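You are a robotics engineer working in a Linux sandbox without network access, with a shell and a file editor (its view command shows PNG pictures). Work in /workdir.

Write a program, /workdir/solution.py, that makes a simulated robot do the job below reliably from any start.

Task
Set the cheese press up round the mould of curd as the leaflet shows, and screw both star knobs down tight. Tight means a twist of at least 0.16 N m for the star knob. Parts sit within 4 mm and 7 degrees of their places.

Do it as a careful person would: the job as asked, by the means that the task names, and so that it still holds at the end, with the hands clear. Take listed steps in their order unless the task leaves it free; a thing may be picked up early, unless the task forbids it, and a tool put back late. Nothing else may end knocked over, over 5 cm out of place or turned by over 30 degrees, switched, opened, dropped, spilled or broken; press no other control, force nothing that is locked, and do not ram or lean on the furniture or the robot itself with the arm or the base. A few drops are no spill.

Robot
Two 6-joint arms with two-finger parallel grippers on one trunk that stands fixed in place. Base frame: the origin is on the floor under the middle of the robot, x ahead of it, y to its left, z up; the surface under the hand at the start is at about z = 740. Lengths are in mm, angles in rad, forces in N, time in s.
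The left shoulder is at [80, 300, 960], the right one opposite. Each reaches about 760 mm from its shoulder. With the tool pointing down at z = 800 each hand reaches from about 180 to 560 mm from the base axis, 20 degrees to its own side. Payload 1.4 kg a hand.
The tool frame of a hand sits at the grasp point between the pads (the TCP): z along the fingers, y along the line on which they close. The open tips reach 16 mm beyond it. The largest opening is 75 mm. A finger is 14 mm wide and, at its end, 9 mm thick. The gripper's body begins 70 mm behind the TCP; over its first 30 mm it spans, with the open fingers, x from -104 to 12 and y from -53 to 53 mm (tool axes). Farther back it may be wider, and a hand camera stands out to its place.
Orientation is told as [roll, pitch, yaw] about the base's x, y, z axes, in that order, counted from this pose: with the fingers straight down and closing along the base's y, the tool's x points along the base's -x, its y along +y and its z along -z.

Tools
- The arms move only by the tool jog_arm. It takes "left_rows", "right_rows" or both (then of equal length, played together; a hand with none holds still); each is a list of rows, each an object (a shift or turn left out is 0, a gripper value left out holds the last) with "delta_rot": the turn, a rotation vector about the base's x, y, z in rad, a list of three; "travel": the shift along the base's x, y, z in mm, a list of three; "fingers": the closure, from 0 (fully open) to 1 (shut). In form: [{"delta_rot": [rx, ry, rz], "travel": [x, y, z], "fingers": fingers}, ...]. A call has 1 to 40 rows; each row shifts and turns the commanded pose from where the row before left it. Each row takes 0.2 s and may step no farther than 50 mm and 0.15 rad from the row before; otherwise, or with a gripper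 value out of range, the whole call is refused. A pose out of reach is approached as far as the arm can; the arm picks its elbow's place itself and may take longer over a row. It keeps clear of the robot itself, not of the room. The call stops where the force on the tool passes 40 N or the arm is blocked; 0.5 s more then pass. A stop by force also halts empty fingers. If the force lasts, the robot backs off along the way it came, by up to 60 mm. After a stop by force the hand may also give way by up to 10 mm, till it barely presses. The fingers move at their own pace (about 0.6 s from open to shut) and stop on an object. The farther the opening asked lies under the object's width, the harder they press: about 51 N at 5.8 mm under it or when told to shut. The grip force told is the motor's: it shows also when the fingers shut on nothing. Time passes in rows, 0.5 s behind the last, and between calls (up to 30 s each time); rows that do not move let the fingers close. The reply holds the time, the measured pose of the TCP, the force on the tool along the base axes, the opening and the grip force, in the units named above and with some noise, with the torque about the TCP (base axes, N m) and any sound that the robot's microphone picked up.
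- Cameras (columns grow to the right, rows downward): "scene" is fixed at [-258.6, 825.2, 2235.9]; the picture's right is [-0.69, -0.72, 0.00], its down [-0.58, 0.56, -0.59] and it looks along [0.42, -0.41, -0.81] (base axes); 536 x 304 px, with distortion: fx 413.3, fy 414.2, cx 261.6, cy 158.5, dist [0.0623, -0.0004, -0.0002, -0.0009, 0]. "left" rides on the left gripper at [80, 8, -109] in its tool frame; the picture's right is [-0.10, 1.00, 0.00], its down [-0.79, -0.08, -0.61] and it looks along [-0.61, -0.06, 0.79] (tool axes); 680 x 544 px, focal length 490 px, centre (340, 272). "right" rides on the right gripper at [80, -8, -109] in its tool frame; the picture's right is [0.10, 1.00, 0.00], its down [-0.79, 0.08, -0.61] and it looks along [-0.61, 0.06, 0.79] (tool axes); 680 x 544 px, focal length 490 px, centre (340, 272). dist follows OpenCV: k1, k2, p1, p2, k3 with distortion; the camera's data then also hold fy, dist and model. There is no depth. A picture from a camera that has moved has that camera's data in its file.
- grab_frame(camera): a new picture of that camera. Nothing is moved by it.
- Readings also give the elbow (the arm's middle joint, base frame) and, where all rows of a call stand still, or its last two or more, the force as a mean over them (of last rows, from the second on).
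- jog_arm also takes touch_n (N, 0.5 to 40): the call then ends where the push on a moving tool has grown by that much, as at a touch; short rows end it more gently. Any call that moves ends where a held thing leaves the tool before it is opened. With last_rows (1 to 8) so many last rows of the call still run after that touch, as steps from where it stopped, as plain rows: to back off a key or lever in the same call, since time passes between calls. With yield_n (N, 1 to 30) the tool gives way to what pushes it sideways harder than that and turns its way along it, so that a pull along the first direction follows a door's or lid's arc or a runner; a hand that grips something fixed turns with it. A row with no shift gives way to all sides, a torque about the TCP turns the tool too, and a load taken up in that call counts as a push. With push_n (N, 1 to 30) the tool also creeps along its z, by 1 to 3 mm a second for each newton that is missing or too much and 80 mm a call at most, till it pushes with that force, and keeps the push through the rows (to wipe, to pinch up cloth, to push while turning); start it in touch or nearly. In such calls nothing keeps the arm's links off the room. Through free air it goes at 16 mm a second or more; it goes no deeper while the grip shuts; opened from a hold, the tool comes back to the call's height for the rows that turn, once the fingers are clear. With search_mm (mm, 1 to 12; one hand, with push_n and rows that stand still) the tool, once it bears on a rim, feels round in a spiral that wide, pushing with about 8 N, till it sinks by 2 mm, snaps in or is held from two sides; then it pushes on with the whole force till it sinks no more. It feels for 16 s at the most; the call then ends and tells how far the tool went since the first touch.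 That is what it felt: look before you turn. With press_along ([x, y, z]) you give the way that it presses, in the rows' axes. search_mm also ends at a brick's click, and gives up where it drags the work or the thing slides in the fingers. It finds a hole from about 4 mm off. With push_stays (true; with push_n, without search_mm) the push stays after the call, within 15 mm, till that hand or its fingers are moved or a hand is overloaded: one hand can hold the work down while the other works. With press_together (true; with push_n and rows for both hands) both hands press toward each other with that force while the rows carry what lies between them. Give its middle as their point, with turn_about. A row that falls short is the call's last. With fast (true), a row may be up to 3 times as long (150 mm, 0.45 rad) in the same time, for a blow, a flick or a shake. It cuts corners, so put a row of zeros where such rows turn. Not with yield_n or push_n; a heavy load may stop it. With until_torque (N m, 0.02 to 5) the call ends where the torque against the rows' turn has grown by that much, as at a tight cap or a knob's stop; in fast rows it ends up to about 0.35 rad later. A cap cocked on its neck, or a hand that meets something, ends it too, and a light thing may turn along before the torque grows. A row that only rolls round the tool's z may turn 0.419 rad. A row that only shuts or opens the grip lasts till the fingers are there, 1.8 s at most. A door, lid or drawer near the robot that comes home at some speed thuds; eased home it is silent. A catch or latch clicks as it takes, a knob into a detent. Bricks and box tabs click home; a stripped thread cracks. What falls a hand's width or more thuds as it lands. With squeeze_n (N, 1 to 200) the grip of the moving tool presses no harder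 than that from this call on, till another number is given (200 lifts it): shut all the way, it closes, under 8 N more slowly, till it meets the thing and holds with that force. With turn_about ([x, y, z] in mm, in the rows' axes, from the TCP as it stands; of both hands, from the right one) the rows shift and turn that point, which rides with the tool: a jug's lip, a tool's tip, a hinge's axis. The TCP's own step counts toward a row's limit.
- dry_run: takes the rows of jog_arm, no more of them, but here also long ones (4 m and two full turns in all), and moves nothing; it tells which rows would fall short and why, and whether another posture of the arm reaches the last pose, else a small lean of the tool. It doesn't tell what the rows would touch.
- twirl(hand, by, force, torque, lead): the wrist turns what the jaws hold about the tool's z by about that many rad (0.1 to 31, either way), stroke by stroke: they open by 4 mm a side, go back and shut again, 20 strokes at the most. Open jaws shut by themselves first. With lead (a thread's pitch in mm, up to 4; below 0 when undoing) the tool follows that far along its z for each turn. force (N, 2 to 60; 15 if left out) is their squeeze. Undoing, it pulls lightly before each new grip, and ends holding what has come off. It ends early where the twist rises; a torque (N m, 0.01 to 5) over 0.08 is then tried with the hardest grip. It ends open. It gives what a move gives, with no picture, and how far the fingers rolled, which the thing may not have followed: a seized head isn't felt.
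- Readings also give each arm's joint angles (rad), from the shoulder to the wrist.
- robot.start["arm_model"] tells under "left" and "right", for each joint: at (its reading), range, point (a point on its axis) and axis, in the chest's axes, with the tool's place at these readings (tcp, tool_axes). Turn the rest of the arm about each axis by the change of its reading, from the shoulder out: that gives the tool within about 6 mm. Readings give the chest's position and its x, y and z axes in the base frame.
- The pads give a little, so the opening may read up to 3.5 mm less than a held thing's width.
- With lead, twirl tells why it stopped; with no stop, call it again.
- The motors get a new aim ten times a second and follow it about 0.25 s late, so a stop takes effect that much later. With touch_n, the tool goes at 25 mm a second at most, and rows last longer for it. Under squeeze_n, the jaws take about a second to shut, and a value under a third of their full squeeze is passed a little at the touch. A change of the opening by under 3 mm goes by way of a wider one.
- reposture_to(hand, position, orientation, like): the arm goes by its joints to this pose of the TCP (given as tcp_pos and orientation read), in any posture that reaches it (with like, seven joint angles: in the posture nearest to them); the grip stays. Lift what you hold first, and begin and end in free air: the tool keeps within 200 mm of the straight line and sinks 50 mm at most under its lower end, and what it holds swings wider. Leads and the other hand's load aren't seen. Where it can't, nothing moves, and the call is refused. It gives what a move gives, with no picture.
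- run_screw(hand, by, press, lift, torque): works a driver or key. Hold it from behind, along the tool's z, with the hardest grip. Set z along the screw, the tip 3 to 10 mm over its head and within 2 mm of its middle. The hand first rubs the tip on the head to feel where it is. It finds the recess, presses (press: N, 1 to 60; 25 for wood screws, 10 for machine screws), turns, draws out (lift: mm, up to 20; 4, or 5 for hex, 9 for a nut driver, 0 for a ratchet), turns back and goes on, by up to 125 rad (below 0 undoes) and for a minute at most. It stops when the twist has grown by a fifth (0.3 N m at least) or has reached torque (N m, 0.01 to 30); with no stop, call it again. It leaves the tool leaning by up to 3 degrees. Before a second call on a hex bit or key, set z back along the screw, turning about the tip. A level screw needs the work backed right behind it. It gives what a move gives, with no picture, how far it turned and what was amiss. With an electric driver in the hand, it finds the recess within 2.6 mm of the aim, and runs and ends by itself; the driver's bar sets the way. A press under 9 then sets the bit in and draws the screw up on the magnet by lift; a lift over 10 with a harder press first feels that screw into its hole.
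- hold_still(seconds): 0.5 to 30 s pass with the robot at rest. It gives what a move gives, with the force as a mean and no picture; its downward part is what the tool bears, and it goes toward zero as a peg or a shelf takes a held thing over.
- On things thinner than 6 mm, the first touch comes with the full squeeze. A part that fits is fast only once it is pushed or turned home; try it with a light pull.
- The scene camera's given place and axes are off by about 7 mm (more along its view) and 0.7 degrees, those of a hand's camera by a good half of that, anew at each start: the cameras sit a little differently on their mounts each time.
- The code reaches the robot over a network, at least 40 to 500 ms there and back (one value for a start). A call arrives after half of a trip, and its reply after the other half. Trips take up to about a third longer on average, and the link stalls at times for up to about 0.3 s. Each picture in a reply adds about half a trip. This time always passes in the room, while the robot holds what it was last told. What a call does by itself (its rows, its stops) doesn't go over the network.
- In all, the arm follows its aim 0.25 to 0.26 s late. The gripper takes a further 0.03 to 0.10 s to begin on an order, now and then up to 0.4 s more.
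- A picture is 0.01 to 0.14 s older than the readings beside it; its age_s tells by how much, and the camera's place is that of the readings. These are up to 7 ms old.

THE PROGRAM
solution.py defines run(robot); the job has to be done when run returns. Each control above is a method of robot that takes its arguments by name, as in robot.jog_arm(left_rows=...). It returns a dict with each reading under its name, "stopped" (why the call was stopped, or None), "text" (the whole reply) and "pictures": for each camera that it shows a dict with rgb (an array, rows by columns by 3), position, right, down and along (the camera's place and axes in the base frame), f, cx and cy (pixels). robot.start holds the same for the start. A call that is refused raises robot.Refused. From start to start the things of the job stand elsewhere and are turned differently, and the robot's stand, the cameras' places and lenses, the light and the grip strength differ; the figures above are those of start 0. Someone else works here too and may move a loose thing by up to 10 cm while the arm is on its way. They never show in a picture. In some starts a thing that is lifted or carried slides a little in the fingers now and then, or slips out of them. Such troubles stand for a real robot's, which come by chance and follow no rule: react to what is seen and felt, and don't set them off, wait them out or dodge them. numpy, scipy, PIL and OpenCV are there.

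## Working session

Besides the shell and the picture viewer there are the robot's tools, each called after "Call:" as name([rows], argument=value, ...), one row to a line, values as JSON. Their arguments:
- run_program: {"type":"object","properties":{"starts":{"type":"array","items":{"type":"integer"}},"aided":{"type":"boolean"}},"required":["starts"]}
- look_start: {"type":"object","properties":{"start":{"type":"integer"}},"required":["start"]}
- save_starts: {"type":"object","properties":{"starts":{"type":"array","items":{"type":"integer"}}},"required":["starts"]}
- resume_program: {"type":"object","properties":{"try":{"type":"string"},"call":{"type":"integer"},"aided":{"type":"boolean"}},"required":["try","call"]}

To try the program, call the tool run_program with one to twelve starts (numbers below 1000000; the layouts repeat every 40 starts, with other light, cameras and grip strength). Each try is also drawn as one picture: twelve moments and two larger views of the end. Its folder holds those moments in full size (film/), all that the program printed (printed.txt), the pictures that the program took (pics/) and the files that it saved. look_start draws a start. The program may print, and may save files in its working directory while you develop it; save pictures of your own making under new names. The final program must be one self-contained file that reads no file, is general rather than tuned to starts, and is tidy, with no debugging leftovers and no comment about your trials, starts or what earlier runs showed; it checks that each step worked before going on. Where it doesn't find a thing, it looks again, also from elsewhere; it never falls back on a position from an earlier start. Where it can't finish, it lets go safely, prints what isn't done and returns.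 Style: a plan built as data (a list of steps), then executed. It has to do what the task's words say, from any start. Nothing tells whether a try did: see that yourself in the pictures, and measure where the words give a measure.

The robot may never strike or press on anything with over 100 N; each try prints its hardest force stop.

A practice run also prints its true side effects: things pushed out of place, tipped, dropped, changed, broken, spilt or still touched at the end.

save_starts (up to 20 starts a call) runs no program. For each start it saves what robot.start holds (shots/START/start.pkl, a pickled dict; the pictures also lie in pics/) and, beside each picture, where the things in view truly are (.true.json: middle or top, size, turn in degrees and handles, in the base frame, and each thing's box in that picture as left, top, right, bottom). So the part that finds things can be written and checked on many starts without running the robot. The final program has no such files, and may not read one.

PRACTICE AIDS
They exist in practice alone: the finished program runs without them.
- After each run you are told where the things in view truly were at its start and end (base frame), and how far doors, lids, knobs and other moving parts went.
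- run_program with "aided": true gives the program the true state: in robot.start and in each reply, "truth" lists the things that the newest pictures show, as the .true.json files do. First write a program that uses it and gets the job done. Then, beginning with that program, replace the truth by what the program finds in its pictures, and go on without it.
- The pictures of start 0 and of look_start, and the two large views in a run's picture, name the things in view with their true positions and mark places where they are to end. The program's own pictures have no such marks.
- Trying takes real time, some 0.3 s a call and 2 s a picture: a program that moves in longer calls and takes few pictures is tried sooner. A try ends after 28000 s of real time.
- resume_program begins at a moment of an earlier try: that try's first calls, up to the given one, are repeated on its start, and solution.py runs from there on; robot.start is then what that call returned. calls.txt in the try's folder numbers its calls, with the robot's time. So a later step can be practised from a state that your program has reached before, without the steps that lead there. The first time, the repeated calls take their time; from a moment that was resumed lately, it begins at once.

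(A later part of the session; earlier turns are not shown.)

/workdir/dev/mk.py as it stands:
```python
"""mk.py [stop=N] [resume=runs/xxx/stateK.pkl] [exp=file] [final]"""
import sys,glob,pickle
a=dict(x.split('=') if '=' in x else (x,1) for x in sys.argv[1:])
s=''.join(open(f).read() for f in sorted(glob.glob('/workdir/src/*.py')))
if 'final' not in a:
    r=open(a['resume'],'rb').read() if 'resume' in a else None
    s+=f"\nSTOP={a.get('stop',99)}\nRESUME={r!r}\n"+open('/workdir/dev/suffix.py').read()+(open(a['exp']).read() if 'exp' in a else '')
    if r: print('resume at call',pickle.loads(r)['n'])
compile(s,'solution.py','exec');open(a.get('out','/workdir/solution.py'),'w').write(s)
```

```bash
cd /workdir; wc -l src/*.py dev/suffix.py dev/mk.py; cat src/j_job.py
```

```text
  199 src/a_kin.py
  176 src/b_shapes.py
  117 src/c_parts.py
  181 src/d_vision.py
  116 src/e_calib.py
   73 src/f_find.py
  149 src/g_room.py
  244 src/h_plan.py
  107 src/i_hand.py
  424 src/j_job.py
  147 dev/suffix.py
    9 dev/mk.py
 1942 total


# ---------------------------------------------------------------- the job

def rod_name(at):
    return {0: "", 1: " on the left rod", -1: " on the right rod"}[np.sign(at[1])]


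@dataclass
class Fit:
    """A step that brings one part to its place, given in the press's frame."""
    part: Part
    seat: float  # the height of its underside when it is home
    entry: float  # the height from which on it is guided
    at: tuple = (0, 0)
    on: Part = None  # the part that centres it, if that is not the press itself
    yaw: float = 0.0

    def __str__(self):
        return f"fit the {self.part.name}{rod_name(self.at)}"

    def attempt(self, job):
        return job.bring(self)


@dataclass
class Tighten:
    """A step that screws one knob down."""
    at: tuple
    seat: float = 199.5
    pitch: float = 2.1
    torque: float = 0.3

    def __str__(self):
        return f"tighten the knob{rod_name(self.at)}"

    def attempt(self, job):
        return job.screw_down(self)


PLAN = [
    Fit(TRAY, seat=22, entry=36),
    Fit(MOULD, seat=27, entry=45, on=TRAY),
    Fit(FOLLOWER, seat=80, entry=105, on=MOULD),
    Fit(BLOCK, seat=91, entry=126, on=FOLLOWER),
    Fit(BAR, seat=133, entry=ROD_TOP, yaw=90 * DEG),
    *[Fit(SPRING, seat=151, entry=ROD_TOP, at=at) for at in RODS],
    *[Fit(COLLAR, seat=183, entry=ROD_TOP, at=at) for at in RODS],
    *[Fit(KNOB, seat=209, entry=ROD_TOP + 1, at=at) for at in RODS],
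    *[Tighten(at) for at in RODS],
]
PARTS = (MOULD, TRAY, BAR, FOLLOWER, BLOCK, KNOB, COLLAR, SPRING)
# Heading toward the robot's middle, tilt and roll (all in degrees), and distance
PRESS_VIEWS = [(35, 20, 0, 420), (0, 20, 0, 380), (65, 10, 0, 360), (35, 35, 20, 350), (20, 5, -25, 350),
               (70, 30, -15, 400), (50, 25, 10, 470)]
# Points of the table in the press's frame, y toward the hand's own side
SURVEY = [(-60, 200), (110, 230), (110, 360), (-70, 360), (-150, 40)]


def tool_for(hand, near, goal):
    """The tool pose, turned about like near, that holds the load upright at goal."""
    axes = near.R @ hand.held.R
    yaw = heading(turn(np.cross(axes[:, 2], UP)) @ axes[:, 0])
    if hand.load.part is BAR:
        yaw += wrap(heading(goal.R[:, 0]) - yaw, np.pi)
    return Pose(goal.p, yawed(yaw)) @ hand.held.inverse()


class Job:
    def __init__(self, robot):
        self.robot, self.room = robot, Room()
        self.hands = {side: Hand(robot, side, self.room) for side in SIDES}
        self.models = {side: hand.model for side, hand in self.hands.items()}

    def use(self, side):
        """The hand of one side, with the other one out of its way."""
        for hand in self.hands.values():
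            if hand.side != side:
                hand.park()
        return self.hands[side]

    # ---- finding things

    def get_bearings(self):
        """Finds the press and the leaflet, and calibrates both arms on the press."""
        room, models, sightings = self.room, list(self.models.values()), []
        first_views = {side: hand.view_of(self.robot.start["pictures"][side]) for side, hand in self.hands.items()}
        for hand in self.hands.values():
            hand.move(Pose(hand.pose.p + UP * 115, tool_axes(heading(-hand.pose.R[:, 0]), 18 * DEG)))
        for side in SIDES:
            hand, count = self.use(side), 0
            fingers = [sight_fingers(first_views[side])]
            for yaw, tilt, roll, distance in PRESS_VIEWS:
                middle = room.press.p if room.press else np.array([480, 0, TABLE])
                view = count < 5 and hand.look_at(middle + UP * 22, -SIDES[side] * yaw * DEG, tilt * DEG, distance,
                                                  SIDES[side] * roll * DEG)
                if view:
                    fingers += [sight_fingers(view)] if sum(map(bool, fingers)) < 2 else []
                    view.place()
                    rough = find_board(view) or room.press
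                    seen = rough and sight_press(view, rough)
                    if seen:
                        sightings, count = sightings + [seen] + [found for found in fingers if found
                                                                 and found not in sightings], count + 1
                        room.press, misses = calibrate(models, sightings, room.press or rough)
            if count < 3 or not any(fingers):
                raise Trouble(f"the {side} camera did not find the press and its own fingers")
        room.press = calibrate(models, [seen for seen, miss in zip(sightings, misses) if miss < 3.5], room.press)[0]
        views = [seen.view for seen in sightings if seen.of_press]
        for view in views:
            view.place()
        frontal = sorted(views, key=lambda view: -view.camera.R[0, 2])[:3]
        room.fixtures = [STAND, Body(PRESS, room.press), Body(NEIGHBOURS, room.press),
                         Body(LEAFLET, find_leaflet(frontal, room.press))]
        for view in views[::2]:
            self.scan(view)

    def scan(self, view):
        for part in PARTS:
            self.room.update(view, part)

    def survey(self, done=lambda: False, swing=0.0):
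        """Looks over the table on both sides of the press, from above all that may stand there."""
        for side in sorted(SIDES, key=lambda side: -self.hands[side].off(self.hands[side].rest)):
            for x, y in SURVEY:
                if not done():
                    point = self.room.press.world([x, y * SIDES[side], 20])
                    self.room.fixtures.append(UNSEEN_PARTS)
                    try:
                        view = self.use(side).look_at(point, heading(point - arm_base(side)) + swing, 5 * DEG, 330)
                    finally:
                        self.room.fixtures.pop()
                    if view:
                        self.scan(view)

    def look_closely(self, point, distance, without=None):
        side = "left" if point[1] + 0.3 * self.room.press.p[1] > 0 else "right"
        view = self.use(side).look_at(point, heading(point - arm_base(side)), 5 * DEG, distance, without=without)
        if view:
            self.scan(view)

    def find(self, step):
        """The loose thing for a step, freshly measured from close by."""
        part, room = step.part, self.room
        if part in room.lost:
            self.look_closely(room.lost.pop(part), 320)
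        for swing in (0, 40, -40, 0):
            if not room.loose(part):
                self.survey(lambda: room.loose(part), swing * DEG)
            if room.loose(part):
                thing = min(room.loose(part), key=lambda thing: thing.doubt * 20 - np.sign(step.at[1]) * thing.pose.p[1])
                if thing.pose.p[2] < TABLE + 10:
                    self.look_closely(thing.pose.p + UP * part.height / 2, 220 + part.radius, thing)
                if thing in room.things:
                    return thing
        raise Trouble(f"no {part.name} was found")

    # ---- measuring at close range

    def sight_load(self, hand, view):
        """Measures how the load sits in the fingers, where it may have slid or swung; tells whether it was seen."""
        part, others = hand.load.part, self.room.in_sight(hand.load)
        pose, frame = view.tool @ hand.held, Pose(view.tool.world(PAD), view.tool.R)
        match = match_part(view, part, [pose], [3, 0.8, 3, 0.02, 0.05, 0.02], others, frame)
        if not match or match.score < 0.65:
            guesses = all_ways_round(part, pose.shifted(-UP * 5))
            slid = match_part(view, part, guesses, [8, 1, 8, 0.03, 0.2, 0.03], others, frame)
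            match = slid if slid and (not match or slid.score > match.score + 0.06) else match
        if match:
            hand.held = view.tool.inverse() @ match.pose
        return bool(match)

    def sight_assembly(self, view, before=()):
        """How the press appears to be moved in a view, which is how far the arm's model is off there."""
        matches = fit_widely(view, Group(self.room.assembly()), [ORIGIN], [2.5] * 3 + [0.005] * 3, before, view.camera)
        best = max(matches, key=lambda match: match.merit)
        return best.pose if best.score > 0.35 else ORIGIN

    def sight_placed(self, view, thing, guess):
        """Where a thing near a guessed pose on the press is, in the room and as the view has it; None if unseen."""
        part = thing.part
        shift = self.sight_assembly(view, [Body(part.shape, guess)])
        others = [Body(body.shape, shift @ body.pose) for body in self.room.in_sight(thing)]
        spread = [2.5, 2.5, 3, 0.03, 0.03, resting_spread(part, 2.5)[5]]
        match = match_part(view, part, all_ways_round(part, shift @ guess), spread, others)
        return match and (shift.inverse() @ match.pose, match.pose)

    # ---- handling things

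    def take(self, hand, thing, option, lift):
        """Grips a thing and lifts it; tells whether it sits well in the fingers."""
        part, planned, tool = thing.part, thing.pose, option.tool
        hand.travel(tool.shifted(option.way_out), wide_open(part))
        for reach in (7, 2.5):
            match = match_part(hand.look().between_fingers(), part, all_ways_round(part, thing.pose),
                               resting_spread(part, reach), self.room.in_sight(thing))
            if match and np.linalg.norm(match.pose.p - thing.pose.p) < 2.3 * reach:
                thing.pose, tool = match.pose, option.tool.shifted(match.pose.p - planned.p)
                if 0 < part.period <= np.pi:
                    tool = tool.swung(wrap(rotvec(match.pose.R @ planned.R.T)[2], part.period), match.pose.p)
            elif hand.off(tool) > 20:
                thing.doubt += 4
                raise Trouble(f"the {part.name} is not where it was")
            if hand.off(tool) > 20:
                hand.move(tool.shifted(0.7 * option.way_out), tool, step=10)
            else:
                hand.settle(tool, 1.6)
        hand.open_to(0, squeeze_n=200)
        if not 0.4 * part.width < hand.opening < part.width + 6:
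            hand.open_to(wide_open(part))
            hand.move(option.tool.shifted(option.way_out))
            raise Trouble(f"the fingers missed the {part.name}")
        hand.load, hand.held = thing, hand.pose.inverse() @ thing.pose
        hand.held.p[1] = tool.local(thing.pose.p)[1]
        gripped = hand.held.local(PAD)
        hand.push(hand.pose.shifted(UP * lift), step=10)
        return self.sight_load(hand, hand.look().between_fingers()) and hand.held.local(PAD)[2] - gripped[2] < 7

    def lower(self, hand, near, goal, rise):
        """Lines the load up over goal by sight and lowers it by rise; returns the height at which it is held up."""
        for height in (6, 3):
            view = hand.look().between_fingers()
            self.sight_load(hand, view)
            load = Body(hand.load.part.shape, view.tool @ hand.held)
            tool = tool_for(hand, near, self.sight_assembly(view, [load]) @ goal)
            if load.pose.p[2] < goal.p[2] + rise + 2:
                hand.move(hand.pose.shifted(UP * (goal.p[2] + rise + HOVER - load.pose.p[2])))
            hand.move(tool.shifted(UP * (rise + height)))
        hand.move(tool.shifted(UP * (rise + 1)))
        for force in (8, 12):
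            if hand.pose.p[2] - tool.p[2] > 2.5:
                hand.push(tool.shifted(-UP * 12), step=4, touch_n=force)
        return hand.pose.p[2] - tool.p[2]

    def feel_for_fit(self, hand):
        """Rubs a load that rests on a rim round till it sinks in; returns how far it sank."""
        before = hand.pose.p[2]
        hand.jog([{}] * 3, push_n=8, press_along=[0, 0, -1], search_mm=5)
        return before - hand.pose.p[2]

    def let_go(self, hand, way_out):
        thing, hand.load = hand.load, None
        thing.pose = hand.pose @ hand.held
        hand.open_to(KNOB_OPEN if thing.part is KNOB else just_open(thing.part))
        hand.move(hand.pose.shifted(way_out), step=12)

    def option_for(self, hand, goal, rise):
        """The best way to leave the load at goal, as it now sits in the fingers."""
        return best_option(hand.model, self.room, hand.load, goal, hand.held.inverse(), rise + HOVER, False)

    def set_down(self, hand, spot, option):
        """Leaves the load at a spot where it stands freely."""
        hand.travel(tool_for(hand, option.tool, spot).shifted(UP * 16))
        self.sight_load(hand, hand.look().between_fingers())
        tool = tool_for(hand, option.tool, spot)
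        hand.move(tool.shifted(UP * 8))
        for force in (7, 10):
            if hand.pose.p[2] - tool.p[2] > 2.5:
                hand.push(tool.shifted(-UP * 12), step=4, touch_n=force)
        self.let_go(hand, option.way_out)

    def insert(self, hand, goal, rise, option):
        """Lowers the load into its place and lets go of it."""
        near, slides_home = option.tool, rise > 25 and hand.load.part in (BAR, SPRING, COLLAR)
        enough = rise - 8 if slides_home else 4.5
        hand.travel(tool_for(hand, near, goal).shifted(UP * (rise + HOVER)))
        for attempt in range(3):
            left = self.lower(hand, near, goal, rise)
            if left < enough or (attempt and left - self.feel_for_fit(hand) < enough):
                return self.let_go(hand, option.way_out)
            hand.move(tool_for(hand, near, goal).shifted(UP * (rise + HOVER)), step=10)
        raise Trouble(f"the {hand.load.part.name} does not go in")

    def start_thread(self, hand, goal, rise, option):
        """Sets a knob on its rod, gives it a first turn and lets go once a light pull shows that it has caught."""
        near = tool_for(hand, option.tool, goal)
        facing = heading(near.R[:, 1]) - np.pi / 2
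        grip = upright(*goal.p, facing).inverse() @ near
        yaws = turning_room(hand.model, self.room.obstacles(hand.load), goal.p, grip)
        if len(yaws) < 5:
            raise Trouble(f"the {hand.side} hand has no room to turn the knob")
        arc = [upright(*goal.p, yaw) @ grip for yaw in yaws[max(len(yaws) // 2 - 5, 0):][:11]]
        for attempt in range(4):
            hand.travel(tool_for(hand, arc[0], goal).shifted(UP * (rise + HOVER)))
            if self.lower(hand, arc[0], goal, rise) > 1.5 and attempt:
                self.feel_for_fit(hand)
            start, axis = hand.pose, (hand.pose @ hand.held).p
            hand.sweep([start] + [start.swung(-k * 7.5 * DEG, axis).shifted(-UP * 4) for k in range(len(arc))], 0)
            seated = hand.pose
            hand.push(seated.shifted(UP * 20), step=4, touch_n=7)
            if hand.pose.p[2] - seated.p[2] < 4:
                return self.let_go(hand, -hand.pose.R[:, 2] * 40)
        raise Trouble("the knob does not catch the thread")

    def confirm(self, hand, thing, goal):
        """Looks whether a thing that was let go sits at goal, from other sides too if it does not seem to."""
        part, seen = thing.part, None
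        guess = upright(*(goal.p + thing.pose.p) / 2, heading(thing.pose.R[:, 0]))
        facing = heading(goal.p - arm_base(hand.side))
        for swing, tilt in ((0, None), (0, 25), (30, 45), (-30, 10)):
            view = (hand.look_at(goal.p + UP * part.height, facing + swing * DEG, tilt * DEG, 230, without=thing)
                    if tilt else hand.look().between_fingers())
            seen = (view and self.sight_placed(view, thing, guess)) or seen
            if seen:
                thing.pose, thing.doubt, off = seen[0], 1, seen[0].p - goal.p
                thing.fitted = np.hypot(*off[:2]) < 5 and -7 < off[2] < 5.5 and lean(thing.pose.R) < 6 * DEG
                if thing.fitted:
                    return
        if seen:
            raise Trouble(f"the {part.name} does not sit right")
        self.room.things.remove(thing)
        self.room.lost[part] = goal.p * [1, 1, 0] + UP * TABLE
        raise Trouble(f"the {part.name} is not seen in its place")

    def goal_of(self, step):
        goal = self.room.press @ upright(*step.at, step.seat, step.yaw)
        for thing in self.room.things:
            if thing.fitted and thing.part is step.on:
                goal.p[:2] = (goal.p[:2] + thing.pose.p[:2]) / 2
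        return goal

    def bring(self, step):
        """Carries a part one stage on its way; tells whether it is in its place now."""
        goal, rise, thing = self.goal_of(step), step.entry - step.seat, self.find(step)
        in_press = np.linalg.norm((thing.pose.p - goal.p)[:2]) < 20
        lift = max(goal.p[2] + rise + HOVER - thing.pose.p[2], 10) if in_press else 27
        carry, end = plan_carry(self.models, self.room, thing, goal, lift, rise + HOVER)
        if not carry:
            thing.doubt += 3
            raise Trouble(f"no hand can bring the {step.part.name} to its place")
        hand = self.use(carry.side)
        if not self.take(hand, thing, carry.take, lift):
            raise Trouble(f"the {step.part.name} has slid in the fingers")
        if end is not goal:
            self.set_down(hand, end, self.option_for(hand, end, 8) or carry.leave)
            return False
        option = self.option_for(hand, goal, rise) or carry.leave
        (self.start_thread if step.part is KNOB else self.insert)(hand, goal, rise, option)
        self.confirm(hand, thing, goal)
        return True

    # ---- screwing

    def sight_knob(self, hand, knob):
        """Measures a knob's height on its rod; returns its place as this hand sees it, or None."""
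        knob.fitted = False
        seen = self.sight_placed(hand.look().between_fingers(), knob, knob.pose)
        knob.fitted = True
        if seen:
            knob.pose = upright(*seen[0].p, heading(seen[0].R[:, 0]))
        return seen and seen[1].p

    def screw_down(self, step):
        """Turns a knob stroke by stroke till it is down on its collar and twice stops the hand with the full torque."""
        seat = self.room.press.world([*step.at, step.seat])
        knob = min((thing for thing in self.room.things if thing.part is KNOB and thing.fitted),
                   key=lambda thing: np.linalg.norm(thing.pose.p - seat))
        side, grip, yaws = plan_strokes(self.models, self.room, knob)
        if not yaws:
            raise Trouble("no hand has room to turn the knob")
        hand, stalls, advance = self.use(side), 0, step.pitch * (yaws[0] - yaws[-1]) / (2 * np.pi)
        hand.travel(upright(*knob.pose.p + UP * 20, yaws[0]) @ grip, KNOB_OPEN)
        place = knob.pose.p
        for stroke in range(int(24 / advance)):
            if stroke % 3 == 0 or stalls:
                seen = self.sight_knob(hand, knob)
                place = place if seen is None else seen
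            left = knob.pose.p[2] - seat[2]
            if stalls >= 2 and left < 2:
                hand.move(hand.pose.shifted(UP * 22))
                return True
            arc = [upright(*place, yaw) @ grip for yaw in yaws]
            hand.settle(arc[0], 2.2)
            stopped = hand.sweep(arc, 0, 0.07 if left < 2.5 else 0.14, until_torque=step.torque, squeeze_n=30)
            if stopped:
                turned_to = np.argmin([hand.off(pose) + np.linalg.norm(pose.R - hand.pose.R) * 100 for pose in arc])
                arc = [*arc[:max(turned_to, 1)], hand.pose]
            else:
                place, knob.pose = place - UP * advance, knob.pose.shifted(-UP * min(advance, max(left, 0)))
            stalls = stalls + 1 if stopped and "torque" in stopped else 0
            hand.sweep(arc[::-1], KNOB_OPEN)
        raise Trouble("the knob does not come tight")

    # ---- the steps

    def put_back(self):
        """Sets whatever a hand still holds down where it came from, or else on a free spot."""
        for hand in self.hands.values():
            if hand.load:
                home = upright(*hand.load.pose.p, heading(hand.load.pose.R[:, 0]))
                for spot in [home, *free_spots(self.room, hand.load, home)]:
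                    option = hand.load and self.option_for(hand, spot, 8)
                    if option:
                        with suppress(Trouble):
                            self.set_down(hand, spot, option)

    def do(self, step):
        for _ in range(8):
            try:
                if step.attempt(self):
                    return
            except Trouble as trouble:
                print(f"While trying to {step}: {trouble}.")
                self.put_back()
        raise Trouble(f"it was not possible to {step}")

    def stand_back(self):
        self.put_back()
        for hand in self.hands.values():
            with suppress(Trouble):
                hand.park()


def run(robot):
    job, done = Job(robot), 0
    try:
        job.get_bearings()
        job.survey()
        for step in PLAN:
            job.do(step)
            done += 1
    except Trouble as trouble:
        print(f"Giving up: {trouble}. Not done: {'; '.join(map(str, PLAN[done:]))}.")
    job.stand_back()
```

```bash
cd /workdir; cat src/i_hand.py; cat dev/suffix.py; cat dev/mk.py
```

```text
# ---------------------------------------------------------------- one arm

class Hand:
    """An arm with its gripper and camera. Its poses are those that the tool truly has."""

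    def __init__(self, robot, side, room):
        self.robot, self.side, self.room = robot, side, room
        self.note(robot.start)
        self.model = ArmModel(side)
        self.grey = table_grey(robot.start["pictures"][side]["rgb"])
        self.load = self.held = None  # the thing in the grip, and its pose in the tool's frame
        self.rest = Pose(np.array([330, 390 * SIDES[side], 1010.0]), tool_axes(0, 20 * DEG))

    def note(self, reply):
        axes = Rotation.from_euler("xyz", reply[self.side + "_orientation"]).as_matrix() @ FINGERS_DOWN
        self.reading = Pose(np.array(reply[self.side + "_tcp_pos"], float), axes)
        self.joints, self.opening = joints_for(self.side, self.reading), reply[self.side + "_gripper_width"]

    @property
    def pose(self):
        return self.model.true_tool(self.joints)

    def view_of(self, picture):
        return View(picture, self.model, self.joints, self.opening, self.grey)

    def look(self):
        return self.view_of(self.robot.grab_frame(camera=self.side)["pictures"][self.side])

    def jog(self, rows, **options):
        """Plays rows; returns why they were stopped, if they were."""
        for first in range(0, len(rows), 40):
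            reply = self.robot.jog_arm(**{self.side + "_rows": rows[first:first + 40]}, **options)
            self.note(reply)
            if self.load and (self.opening < 0.4 * self.load.part.width or "left the tool" in (reply["stopped"] or "")):
                self.lose_load()
            if reply["stopped"]:
                return reply["stopped"]
        return None

    def lose_load(self):
        thing, self.load = self.load, None
        self.room.things.remove(thing)
        self.room.lost[thing.part] = (self.pose @ self.held).p * [1, 1, 0] + UP * TABLE
        raise Trouble(f"the {thing.part.name} slipped out of the {self.side} hand")

    def rows(self, poses, since=None):
        """Rows through the poses. They count from where the tool is, which makes up for its lag, or from since."""
        aims = forward(self.side, self.model.joints(stacked([since or self.pose, *poses])))[0]
        return [{"travel": (aims.p[k + 1] - aims.p[k]).tolist(), "delta_rot": rotvec(aims.R[k + 1] @ aims.R[k].T).tolist()}
                for k in range(len(poses))]

    def push(self, *corners, step=30, **options):
        """Moves through the corners; returns why it stopped early, if it did."""
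        poses = [pose for a, b in zip([self.pose, *corners], corners) for pose in [*a.way_to(b, step, 0.11), b]]
        return self.jog(self.rows(poses), **options)

    def sweep(self, arc, opening, pace=0.14, **options):
        """Sets the fingers and follows an arc from its first pose on; returns why it stopped early, if it did."""
        poses = [pose for a, b in zip(arc, arc[1:]) for pose in a.way_to(b, 30, pace)]
        return self.jog([{"fingers": 1 - opening / 75}, *self.rows(poses, arc[0]), {}], **options)

    def off(self, pose):
        return np.linalg.norm(pose.p - self.pose.p)

    def move(self, *corners, **options):
        """Moves through free air."""
        stopped = self.push(*corners, **options)
        if not stopped and self.off(corners[-1]) > 7:
            self.push(corners[-1], touch_n=14)
        if stopped or self.off(corners[-1]) > 10:
            raise Trouble(f"the {self.side} hand was stopped: {stopped or 'something is in its way'}")

    def settle(self, pose, within):
        for _ in range(2):
            if self.off(pose) > within:
                self.move(pose)

    def open_to(self, opening, **options):
        return self.jog([{"fingers": 1 - opening / 75}, {}], **options)

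    def travel(self, goal, opening=None):
        """Takes the hand and its load to a pose by a way that touches nothing."""
        balls = hand_balls(self.side, self.opening)
        if self.load:
            balls = with_load(balls, self.load.part, self.held)
        corners = route(self.model, self.pose, goal, balls, self.room.obstacles(self.load) + [TABLE_TOP])
        if not corners:
            raise Trouble(f"the {self.side} hand has no clear way")
        self.move(*corners, step=25 if self.load else 38)
        if opening is not None and abs(opening - self.opening) > 1:
            self.open_to(opening)

    def look_at(self, point, yaw, tilt, distance, roll=0.0, without=None):
        """A view of a point, as near as may be from the wished direction; None if the arm has none."""
        for tool in islice(viewpoints(self.model, self.room, point, yaw, tilt, distance, roll, without), 3):
            try:
                self.travel(tool, 75)
                return self.look()
            except Trouble:
                continue
        return None

    def park(self):
        if self.off(self.rest) > 30:
            self.travel(self.rest)


# ================= development only
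import sys, pickle, time, traceback, os
np.set_printoptions(linewidth=200, suppress=True, precision=1)
TAP = None
class Tap:
    def __init__(s, robot, n=0):
        s.r, s.start, s.Refused, s.n, s.log = robot, robot.start, robot.Refused, n, [('start', {}, robot.start)]
    def __getattr__(s, name):
        def call(**kw):
            r = getattr(s.r, name)(**kw); s.n += 1; s.log.append((name, kw, r)); s.last = r
            return r
        return call
LINES = []
def say(*a):
    LINES.append(f'[{TAP.n}] ' + ' '.join(str(x) for x in a)); open('lines.txt', 'a').write(LINES[-1]+'\n')
def ps(p): return f"{p.p.round(1)} y{heading(p.R[:,0])/DEG:.1f} l{lean(p.R)/DEG:.1f}"
def draw(v, bodies, crop=340, pad=30, gamma=.7):
    img = (255*(v.rgb[:, :, ::-1]/255.)**gamma).astype(np.uint8)
    U = [v.outline(b, o)[1] for b, o in bodies]; o = np.zeros(2); z = 0.5
    if crop and U and len(U[0]):
        lo, hi = U[0].min(0), U[0].max(0); r = int((hi-lo).max()/2+pad); o = ((lo+hi)/2-r).round(); z = crop/(2*r)
        img = cv2.warpAffine(img, np.array([[1, 0, -o[0]], [0, 1, -o[1]]]), (2*r, 2*r))
    img = cv2.resize(img, None, fx=z, fy=z, interpolation=cv2.INTER_CUBIC if z > 1 else cv2.INTER_AREA)
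    for k, uu in enumerate(U):
        for u in uu: cv2.circle(img, tuple((((u-o+.5)*z-.5)*16).round().astype(int).tolist()), 12, [(0, 0, 255), (0, 200, 0), (255, 0, 255)][min(k, 2)], -1, cv2.LINE_AA, 4)
    return img[::-1, ::-1].copy()
def shot(v, tag, bodies, **kw):
    os.makedirs('ov', exist_ok=True); cv2.imwrite(f'ov/{TAP.n:03d}_{tag}.png', draw(v, bodies, **kw))
def patch(owner, name):
    def deco(f):
        old = owner[name] if isinstance(owner, dict) else getattr(owner, name)
        new = lambda *a, **k: f(old, *a, **k)
        if isinstance(owner, dict): owner[name] = new
        else: setattr(owner, name, new)
    return deco
@patch(View, '__init__')
def _(old, s, pic, *a): old(s, pic, *a); s.rgb = pic['rgb']
@patch(Hand, 'push')
def _(old, s, *c, **k):
    r = old(s, *c, **k); d = TAP.last
    say('  mv', s.side[0], len(c), c[-1].p.round(0), 'err', s.pose.p-c[-1].p, rotvec(s.pose.R@c[-1].R.T)/DEG, 'F', d[s.side+'_wrist_force'], 'w', s.opening, (r or '')[:75], 'OUT' if 'out of reach' in d['text'] else '')
    return r
@patch(Hand, 'open_to')
def _(old, s, o, **k):
    r = old(s, o, **k); say('  open', s.side[0], o, '->', s.opening, TAP.last[s.side+'_finger_force'], r or ''); return r
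LASTFIT = []
@patch(globals(), 'fit')
def _(old, *a, **k):
    m = old(*a, **k); LASTFIT.append(m); del LASTFIT[:-30]; return m
LASTM = [None]
@patch(globals(), 'match_part')
def _(old, v, part, g, spread, others, frame=None):
    LASTFIT.clear(); m = old(v, part, g, spread, others, frame); b = m or max(LASTFIT, key=lambda m: m.merit)
    b.fill = colour_fill(in_colour(v.hsv, part.colour), v, Body(part.shape, b.pose), others); b.txt = f'sc {b.score:.2f} fill {b.fill:.2f} n{b.samples}' + ('' if m else ' REJECTED'); LASTM[0] = b
    if sys._getframe(2).f_code.co_name == 'take':
        say(' match', part.name, ps(b.pose), 'shift', b.pose.p-g[0].p, b.txt); shot(v, 'match', [(Body(part.shape, b.pose), others)])
    return m
@patch(globals(), 'plan_carry')
def _(old, m, room, th, goal, *a):
    t0 = time.time(); c, e = old(m, room, th, goal, *a)
    say('plan', th.part.name, ps(th.pose), c and f"{c.side} tilt {np.arctan2(c.grip.R[0,2],-c.grip.R[2,2])/DEG:.0f} cost {c.cost:.1f} yaw {heading(c.take.tool.R[:,1])/DEG-90:.0f}>{heading(c.leave.tool.R[:,1])/DEG-90:.0f}", 'direct' if e is goal else e and ps(e), f'{time.time()-t0:.0f}s')
    return c, e
@patch(Hand, 'sweep')
def _(old, s, arc, o, *a, **k):
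    r = old(s, arc, o, *a, **k); d = TAP.last
    say('  sweep', s.side[0], 'turn' if o == 0 else 'back', len(arc), 'err', s.pose.p-arc[-1].p, 'yaw %.0f/%.0f' % tuple(wrap(heading(p.R[:,1])-np.pi/2)/DEG for p in (s.pose, arc[-1])), 'F', d[s.side+'_wrist_force'], 'T', d[s.side+'_torque'], 'w', s.opening, (r or '')[:70])
    return r
@patch(Hand, 'note')
def _(old, s, r):
    old(s, r)
    if TAP and 'text' in r:
        for l in r['text'].split('\n'):
            if l and 'joints allow' not in l and not l.startswith(('t:', 'left_', 'right_', 'chest', 'stopped')): say('   TEXT', l[:200])
@patch(Job, 'lower')
def _(old, s, hand, near, goal, rise):
    r = old(s, hand, near, goal, rise); say('lower', hand.load.part.name, f'left {r:.1f} of {rise}'); return r
@patch(Job, 'feel_for_fit')
def _(old, s, hand):
    p = hand.pose; r = old(s, hand); say('FEEL', hand.pose.p-p.p); return r
@patch(Job, 'sight_load')
def _(old, s, hand, v, *a):
    h = hand.held; r = old(s, hand, v, *a)
    say(' load', 'shift', hand.held.p-h.p, 'turn', rotvec(hand.held.R@h.R.T)/DEG, LASTM[0].txt, truth_of(hand.load.part, (v.tool@hand.held).p))
    shot(v, 'load', [(Body(hand.load.part.shape, v.tool@hand.held), s.room.in_sight(hand.load))]); return r
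@patch(Job, 'sight_assembly')
def _(old, s, v, load=()):
    LASTFIT.clear(); r = old(s, v, load); m = max(LASTFIT, key=lambda m: m.merit)
    say(' assembly', r.world(v.tool.p)-v.tool.p, f'{m.score:.2f} n{m.samples}')
    shot(v, 'assembly', [(Body(Group(s.room.assembly()), r), load)]+[(b, []) for b in load], crop=560, pad=60); return r
@patch(Job, 'sight_placed')
def _(old, s, v, th, g):
    r = old(s, v, th, g); m = LASTM[0]
    say('placed', th.part.name, 'was', ps(s.room.press.inverse()@th.pose), 'seen', r and ps(s.room.press.inverse()@r[0]), m.txt)
    shot(v, 'placed', [(Body(th.part.shape, m.pose), s.room.in_sight(th))], pad=60); return r
def truth_of(part, p):
    T = [t for t in TAP.last.get('truth') or [] if t['name'].split()[-1] == part.name.split()[-1]]
    if not T: return ''
    c = min((np.array(t['centre'])-UP*part.height/2 for t in T), key=lambda c: np.linalg.norm(c-p))
    return f'est-true {p-c}'
@patch(Job, 'scan')
def _(old, s, v):
    t0 = time.time(); was = {t: t.pose for t in s.room.things}; old(s, v)
    say(' scan', f'{time.time()-t0:.0f}s', ' '.join(f"{'' if t in was else '+'}{t.part.name.split()[-1][:4]}({t.pose.p[0]:.0f},{t.pose.p[1]:.0f})~{t.doubt:.0f}" for t in s.room.things if was.get(t) is not t.pose), *[f'-{t.part.name}' for t in was if t not in s.room.things])
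    shot(v, 'scan', [(t.body, s.room.in_sight(t)) for t in s.room.things], crop=0)
@patch(Trouble, '__init__')
def _(old, s, *a): old(s, *a); say('TROUBLE', *a)
def pk(p): return p and (p.p, p.R)
def unpk(t): return t and Pose(*t)
def keep(job, k):
    r = job.room
    pickle.dump(dict(n=TAP.n, k=k, press=pk(r.press), leaf=pk(r.fixtures[3].pose), things=[(t.part.name, pk(t.pose), t.doubt, t.fitted) for t in r.things],
        hands={sd: (0, h.model.errors, h.grey) for sd, h in job.hands.items()}, reply={a: b for a, b in next((e[2] for e in TAP.log[::-1] if 'left_tcp_pos' in e[2])).items() if a != 'pictures'}), open(f'state{k}.pkl', 'wb'))
    say('STATE', k)
def restore(robot, st):
    class R: start = dict(st['reply'], pictures={sd: dict(rgb=np.full((8, 8, 3), 150)) for sd in SIDES})
    job = Job(R); job.robot = robot; r = job.room; r.press = unpk(st['press'])
    r.fixtures = [STAND, Body(PRESS, r.press), Body(NEIGHBOURS, r.press), Body(LEAFLET, unpk(st['leaf']))]
    r.things = [Thing([p for p in PARTS if p.name == n][0], unpk(p), d, f) for n, p, d, f in st['things']]
    for sd, h in job.hands.items():
        h.robot = robot; _, e, h.grey = st['hands'][sd]; h.model.set_errors(e)
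    robot.log[0] = ('start', {}, st['reply'])
    return job
@patch(Job, 'do')
def _(old, s, step):
    k = [i for i, x in enumerate(PLAN) if x is step][0]
    keep(s, k)
    if k >= STOP: raise KeyboardInterrupt
    return old(s, step)
real_run = run
def run(robot):
    global TAP
    st = RESUME and pickle.loads(RESUME)
    TAP = Tap(robot, st['n'] if st else 0); t0 = time.process_time()
    try:
        if st:
            job = restore(TAP, st)
            if 'experiment' in globals(): experiment(job)
            else:
                for step in PLAN[st['k']:]: job.do(step)
                job.stand_back()
        else: real_run(TAP)
    except KeyboardInterrupt: pass
    except BaseException: say(traceback.format_exc()); print(traceback.format_exc()[-300:])
    pickle.dump([(a, b, dict(c, pictures={k: {x: y for x, y in p.items() if x != 'rgb'} for k, p in (c.get('pictures') or {}).items()})) for a, b, c in TAP.log], open('log.pkl', 'wb'))
    print('calls', TAP.n, 'cpu', round(time.process_time()-t0), 'troubles', len([l for l in LINES if 'TROUBLE' in l]))
"""mk.py [stop=N] [resume=runs/xxx/stateK.pkl] [exp=file] [final]"""
import sys,glob,pickle
a=dict(x.split('=') if '=' in x else (x,1) for x in sys.argv[1:])
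s=''.join(open(f).read() for f in sorted(glob.glob('/workdir/src/*.py')))
if 'final' not in a:
    r=open(a['resume'],'rb').read() if 'resume' in a else None
    s+=f"\nSTOP={a.get('stop',99)}\nRESUME={r!r}\n"+open('/workdir/dev/suffix.py').read()+(open(a['exp']).read() if 'exp' in a else '')
    if r: print('resume at call',pickle.loads(r)['n'])
compile(s,'solution.py','exec');open(a.get('out','/workdir/solution.py'),'w').write(s)
```

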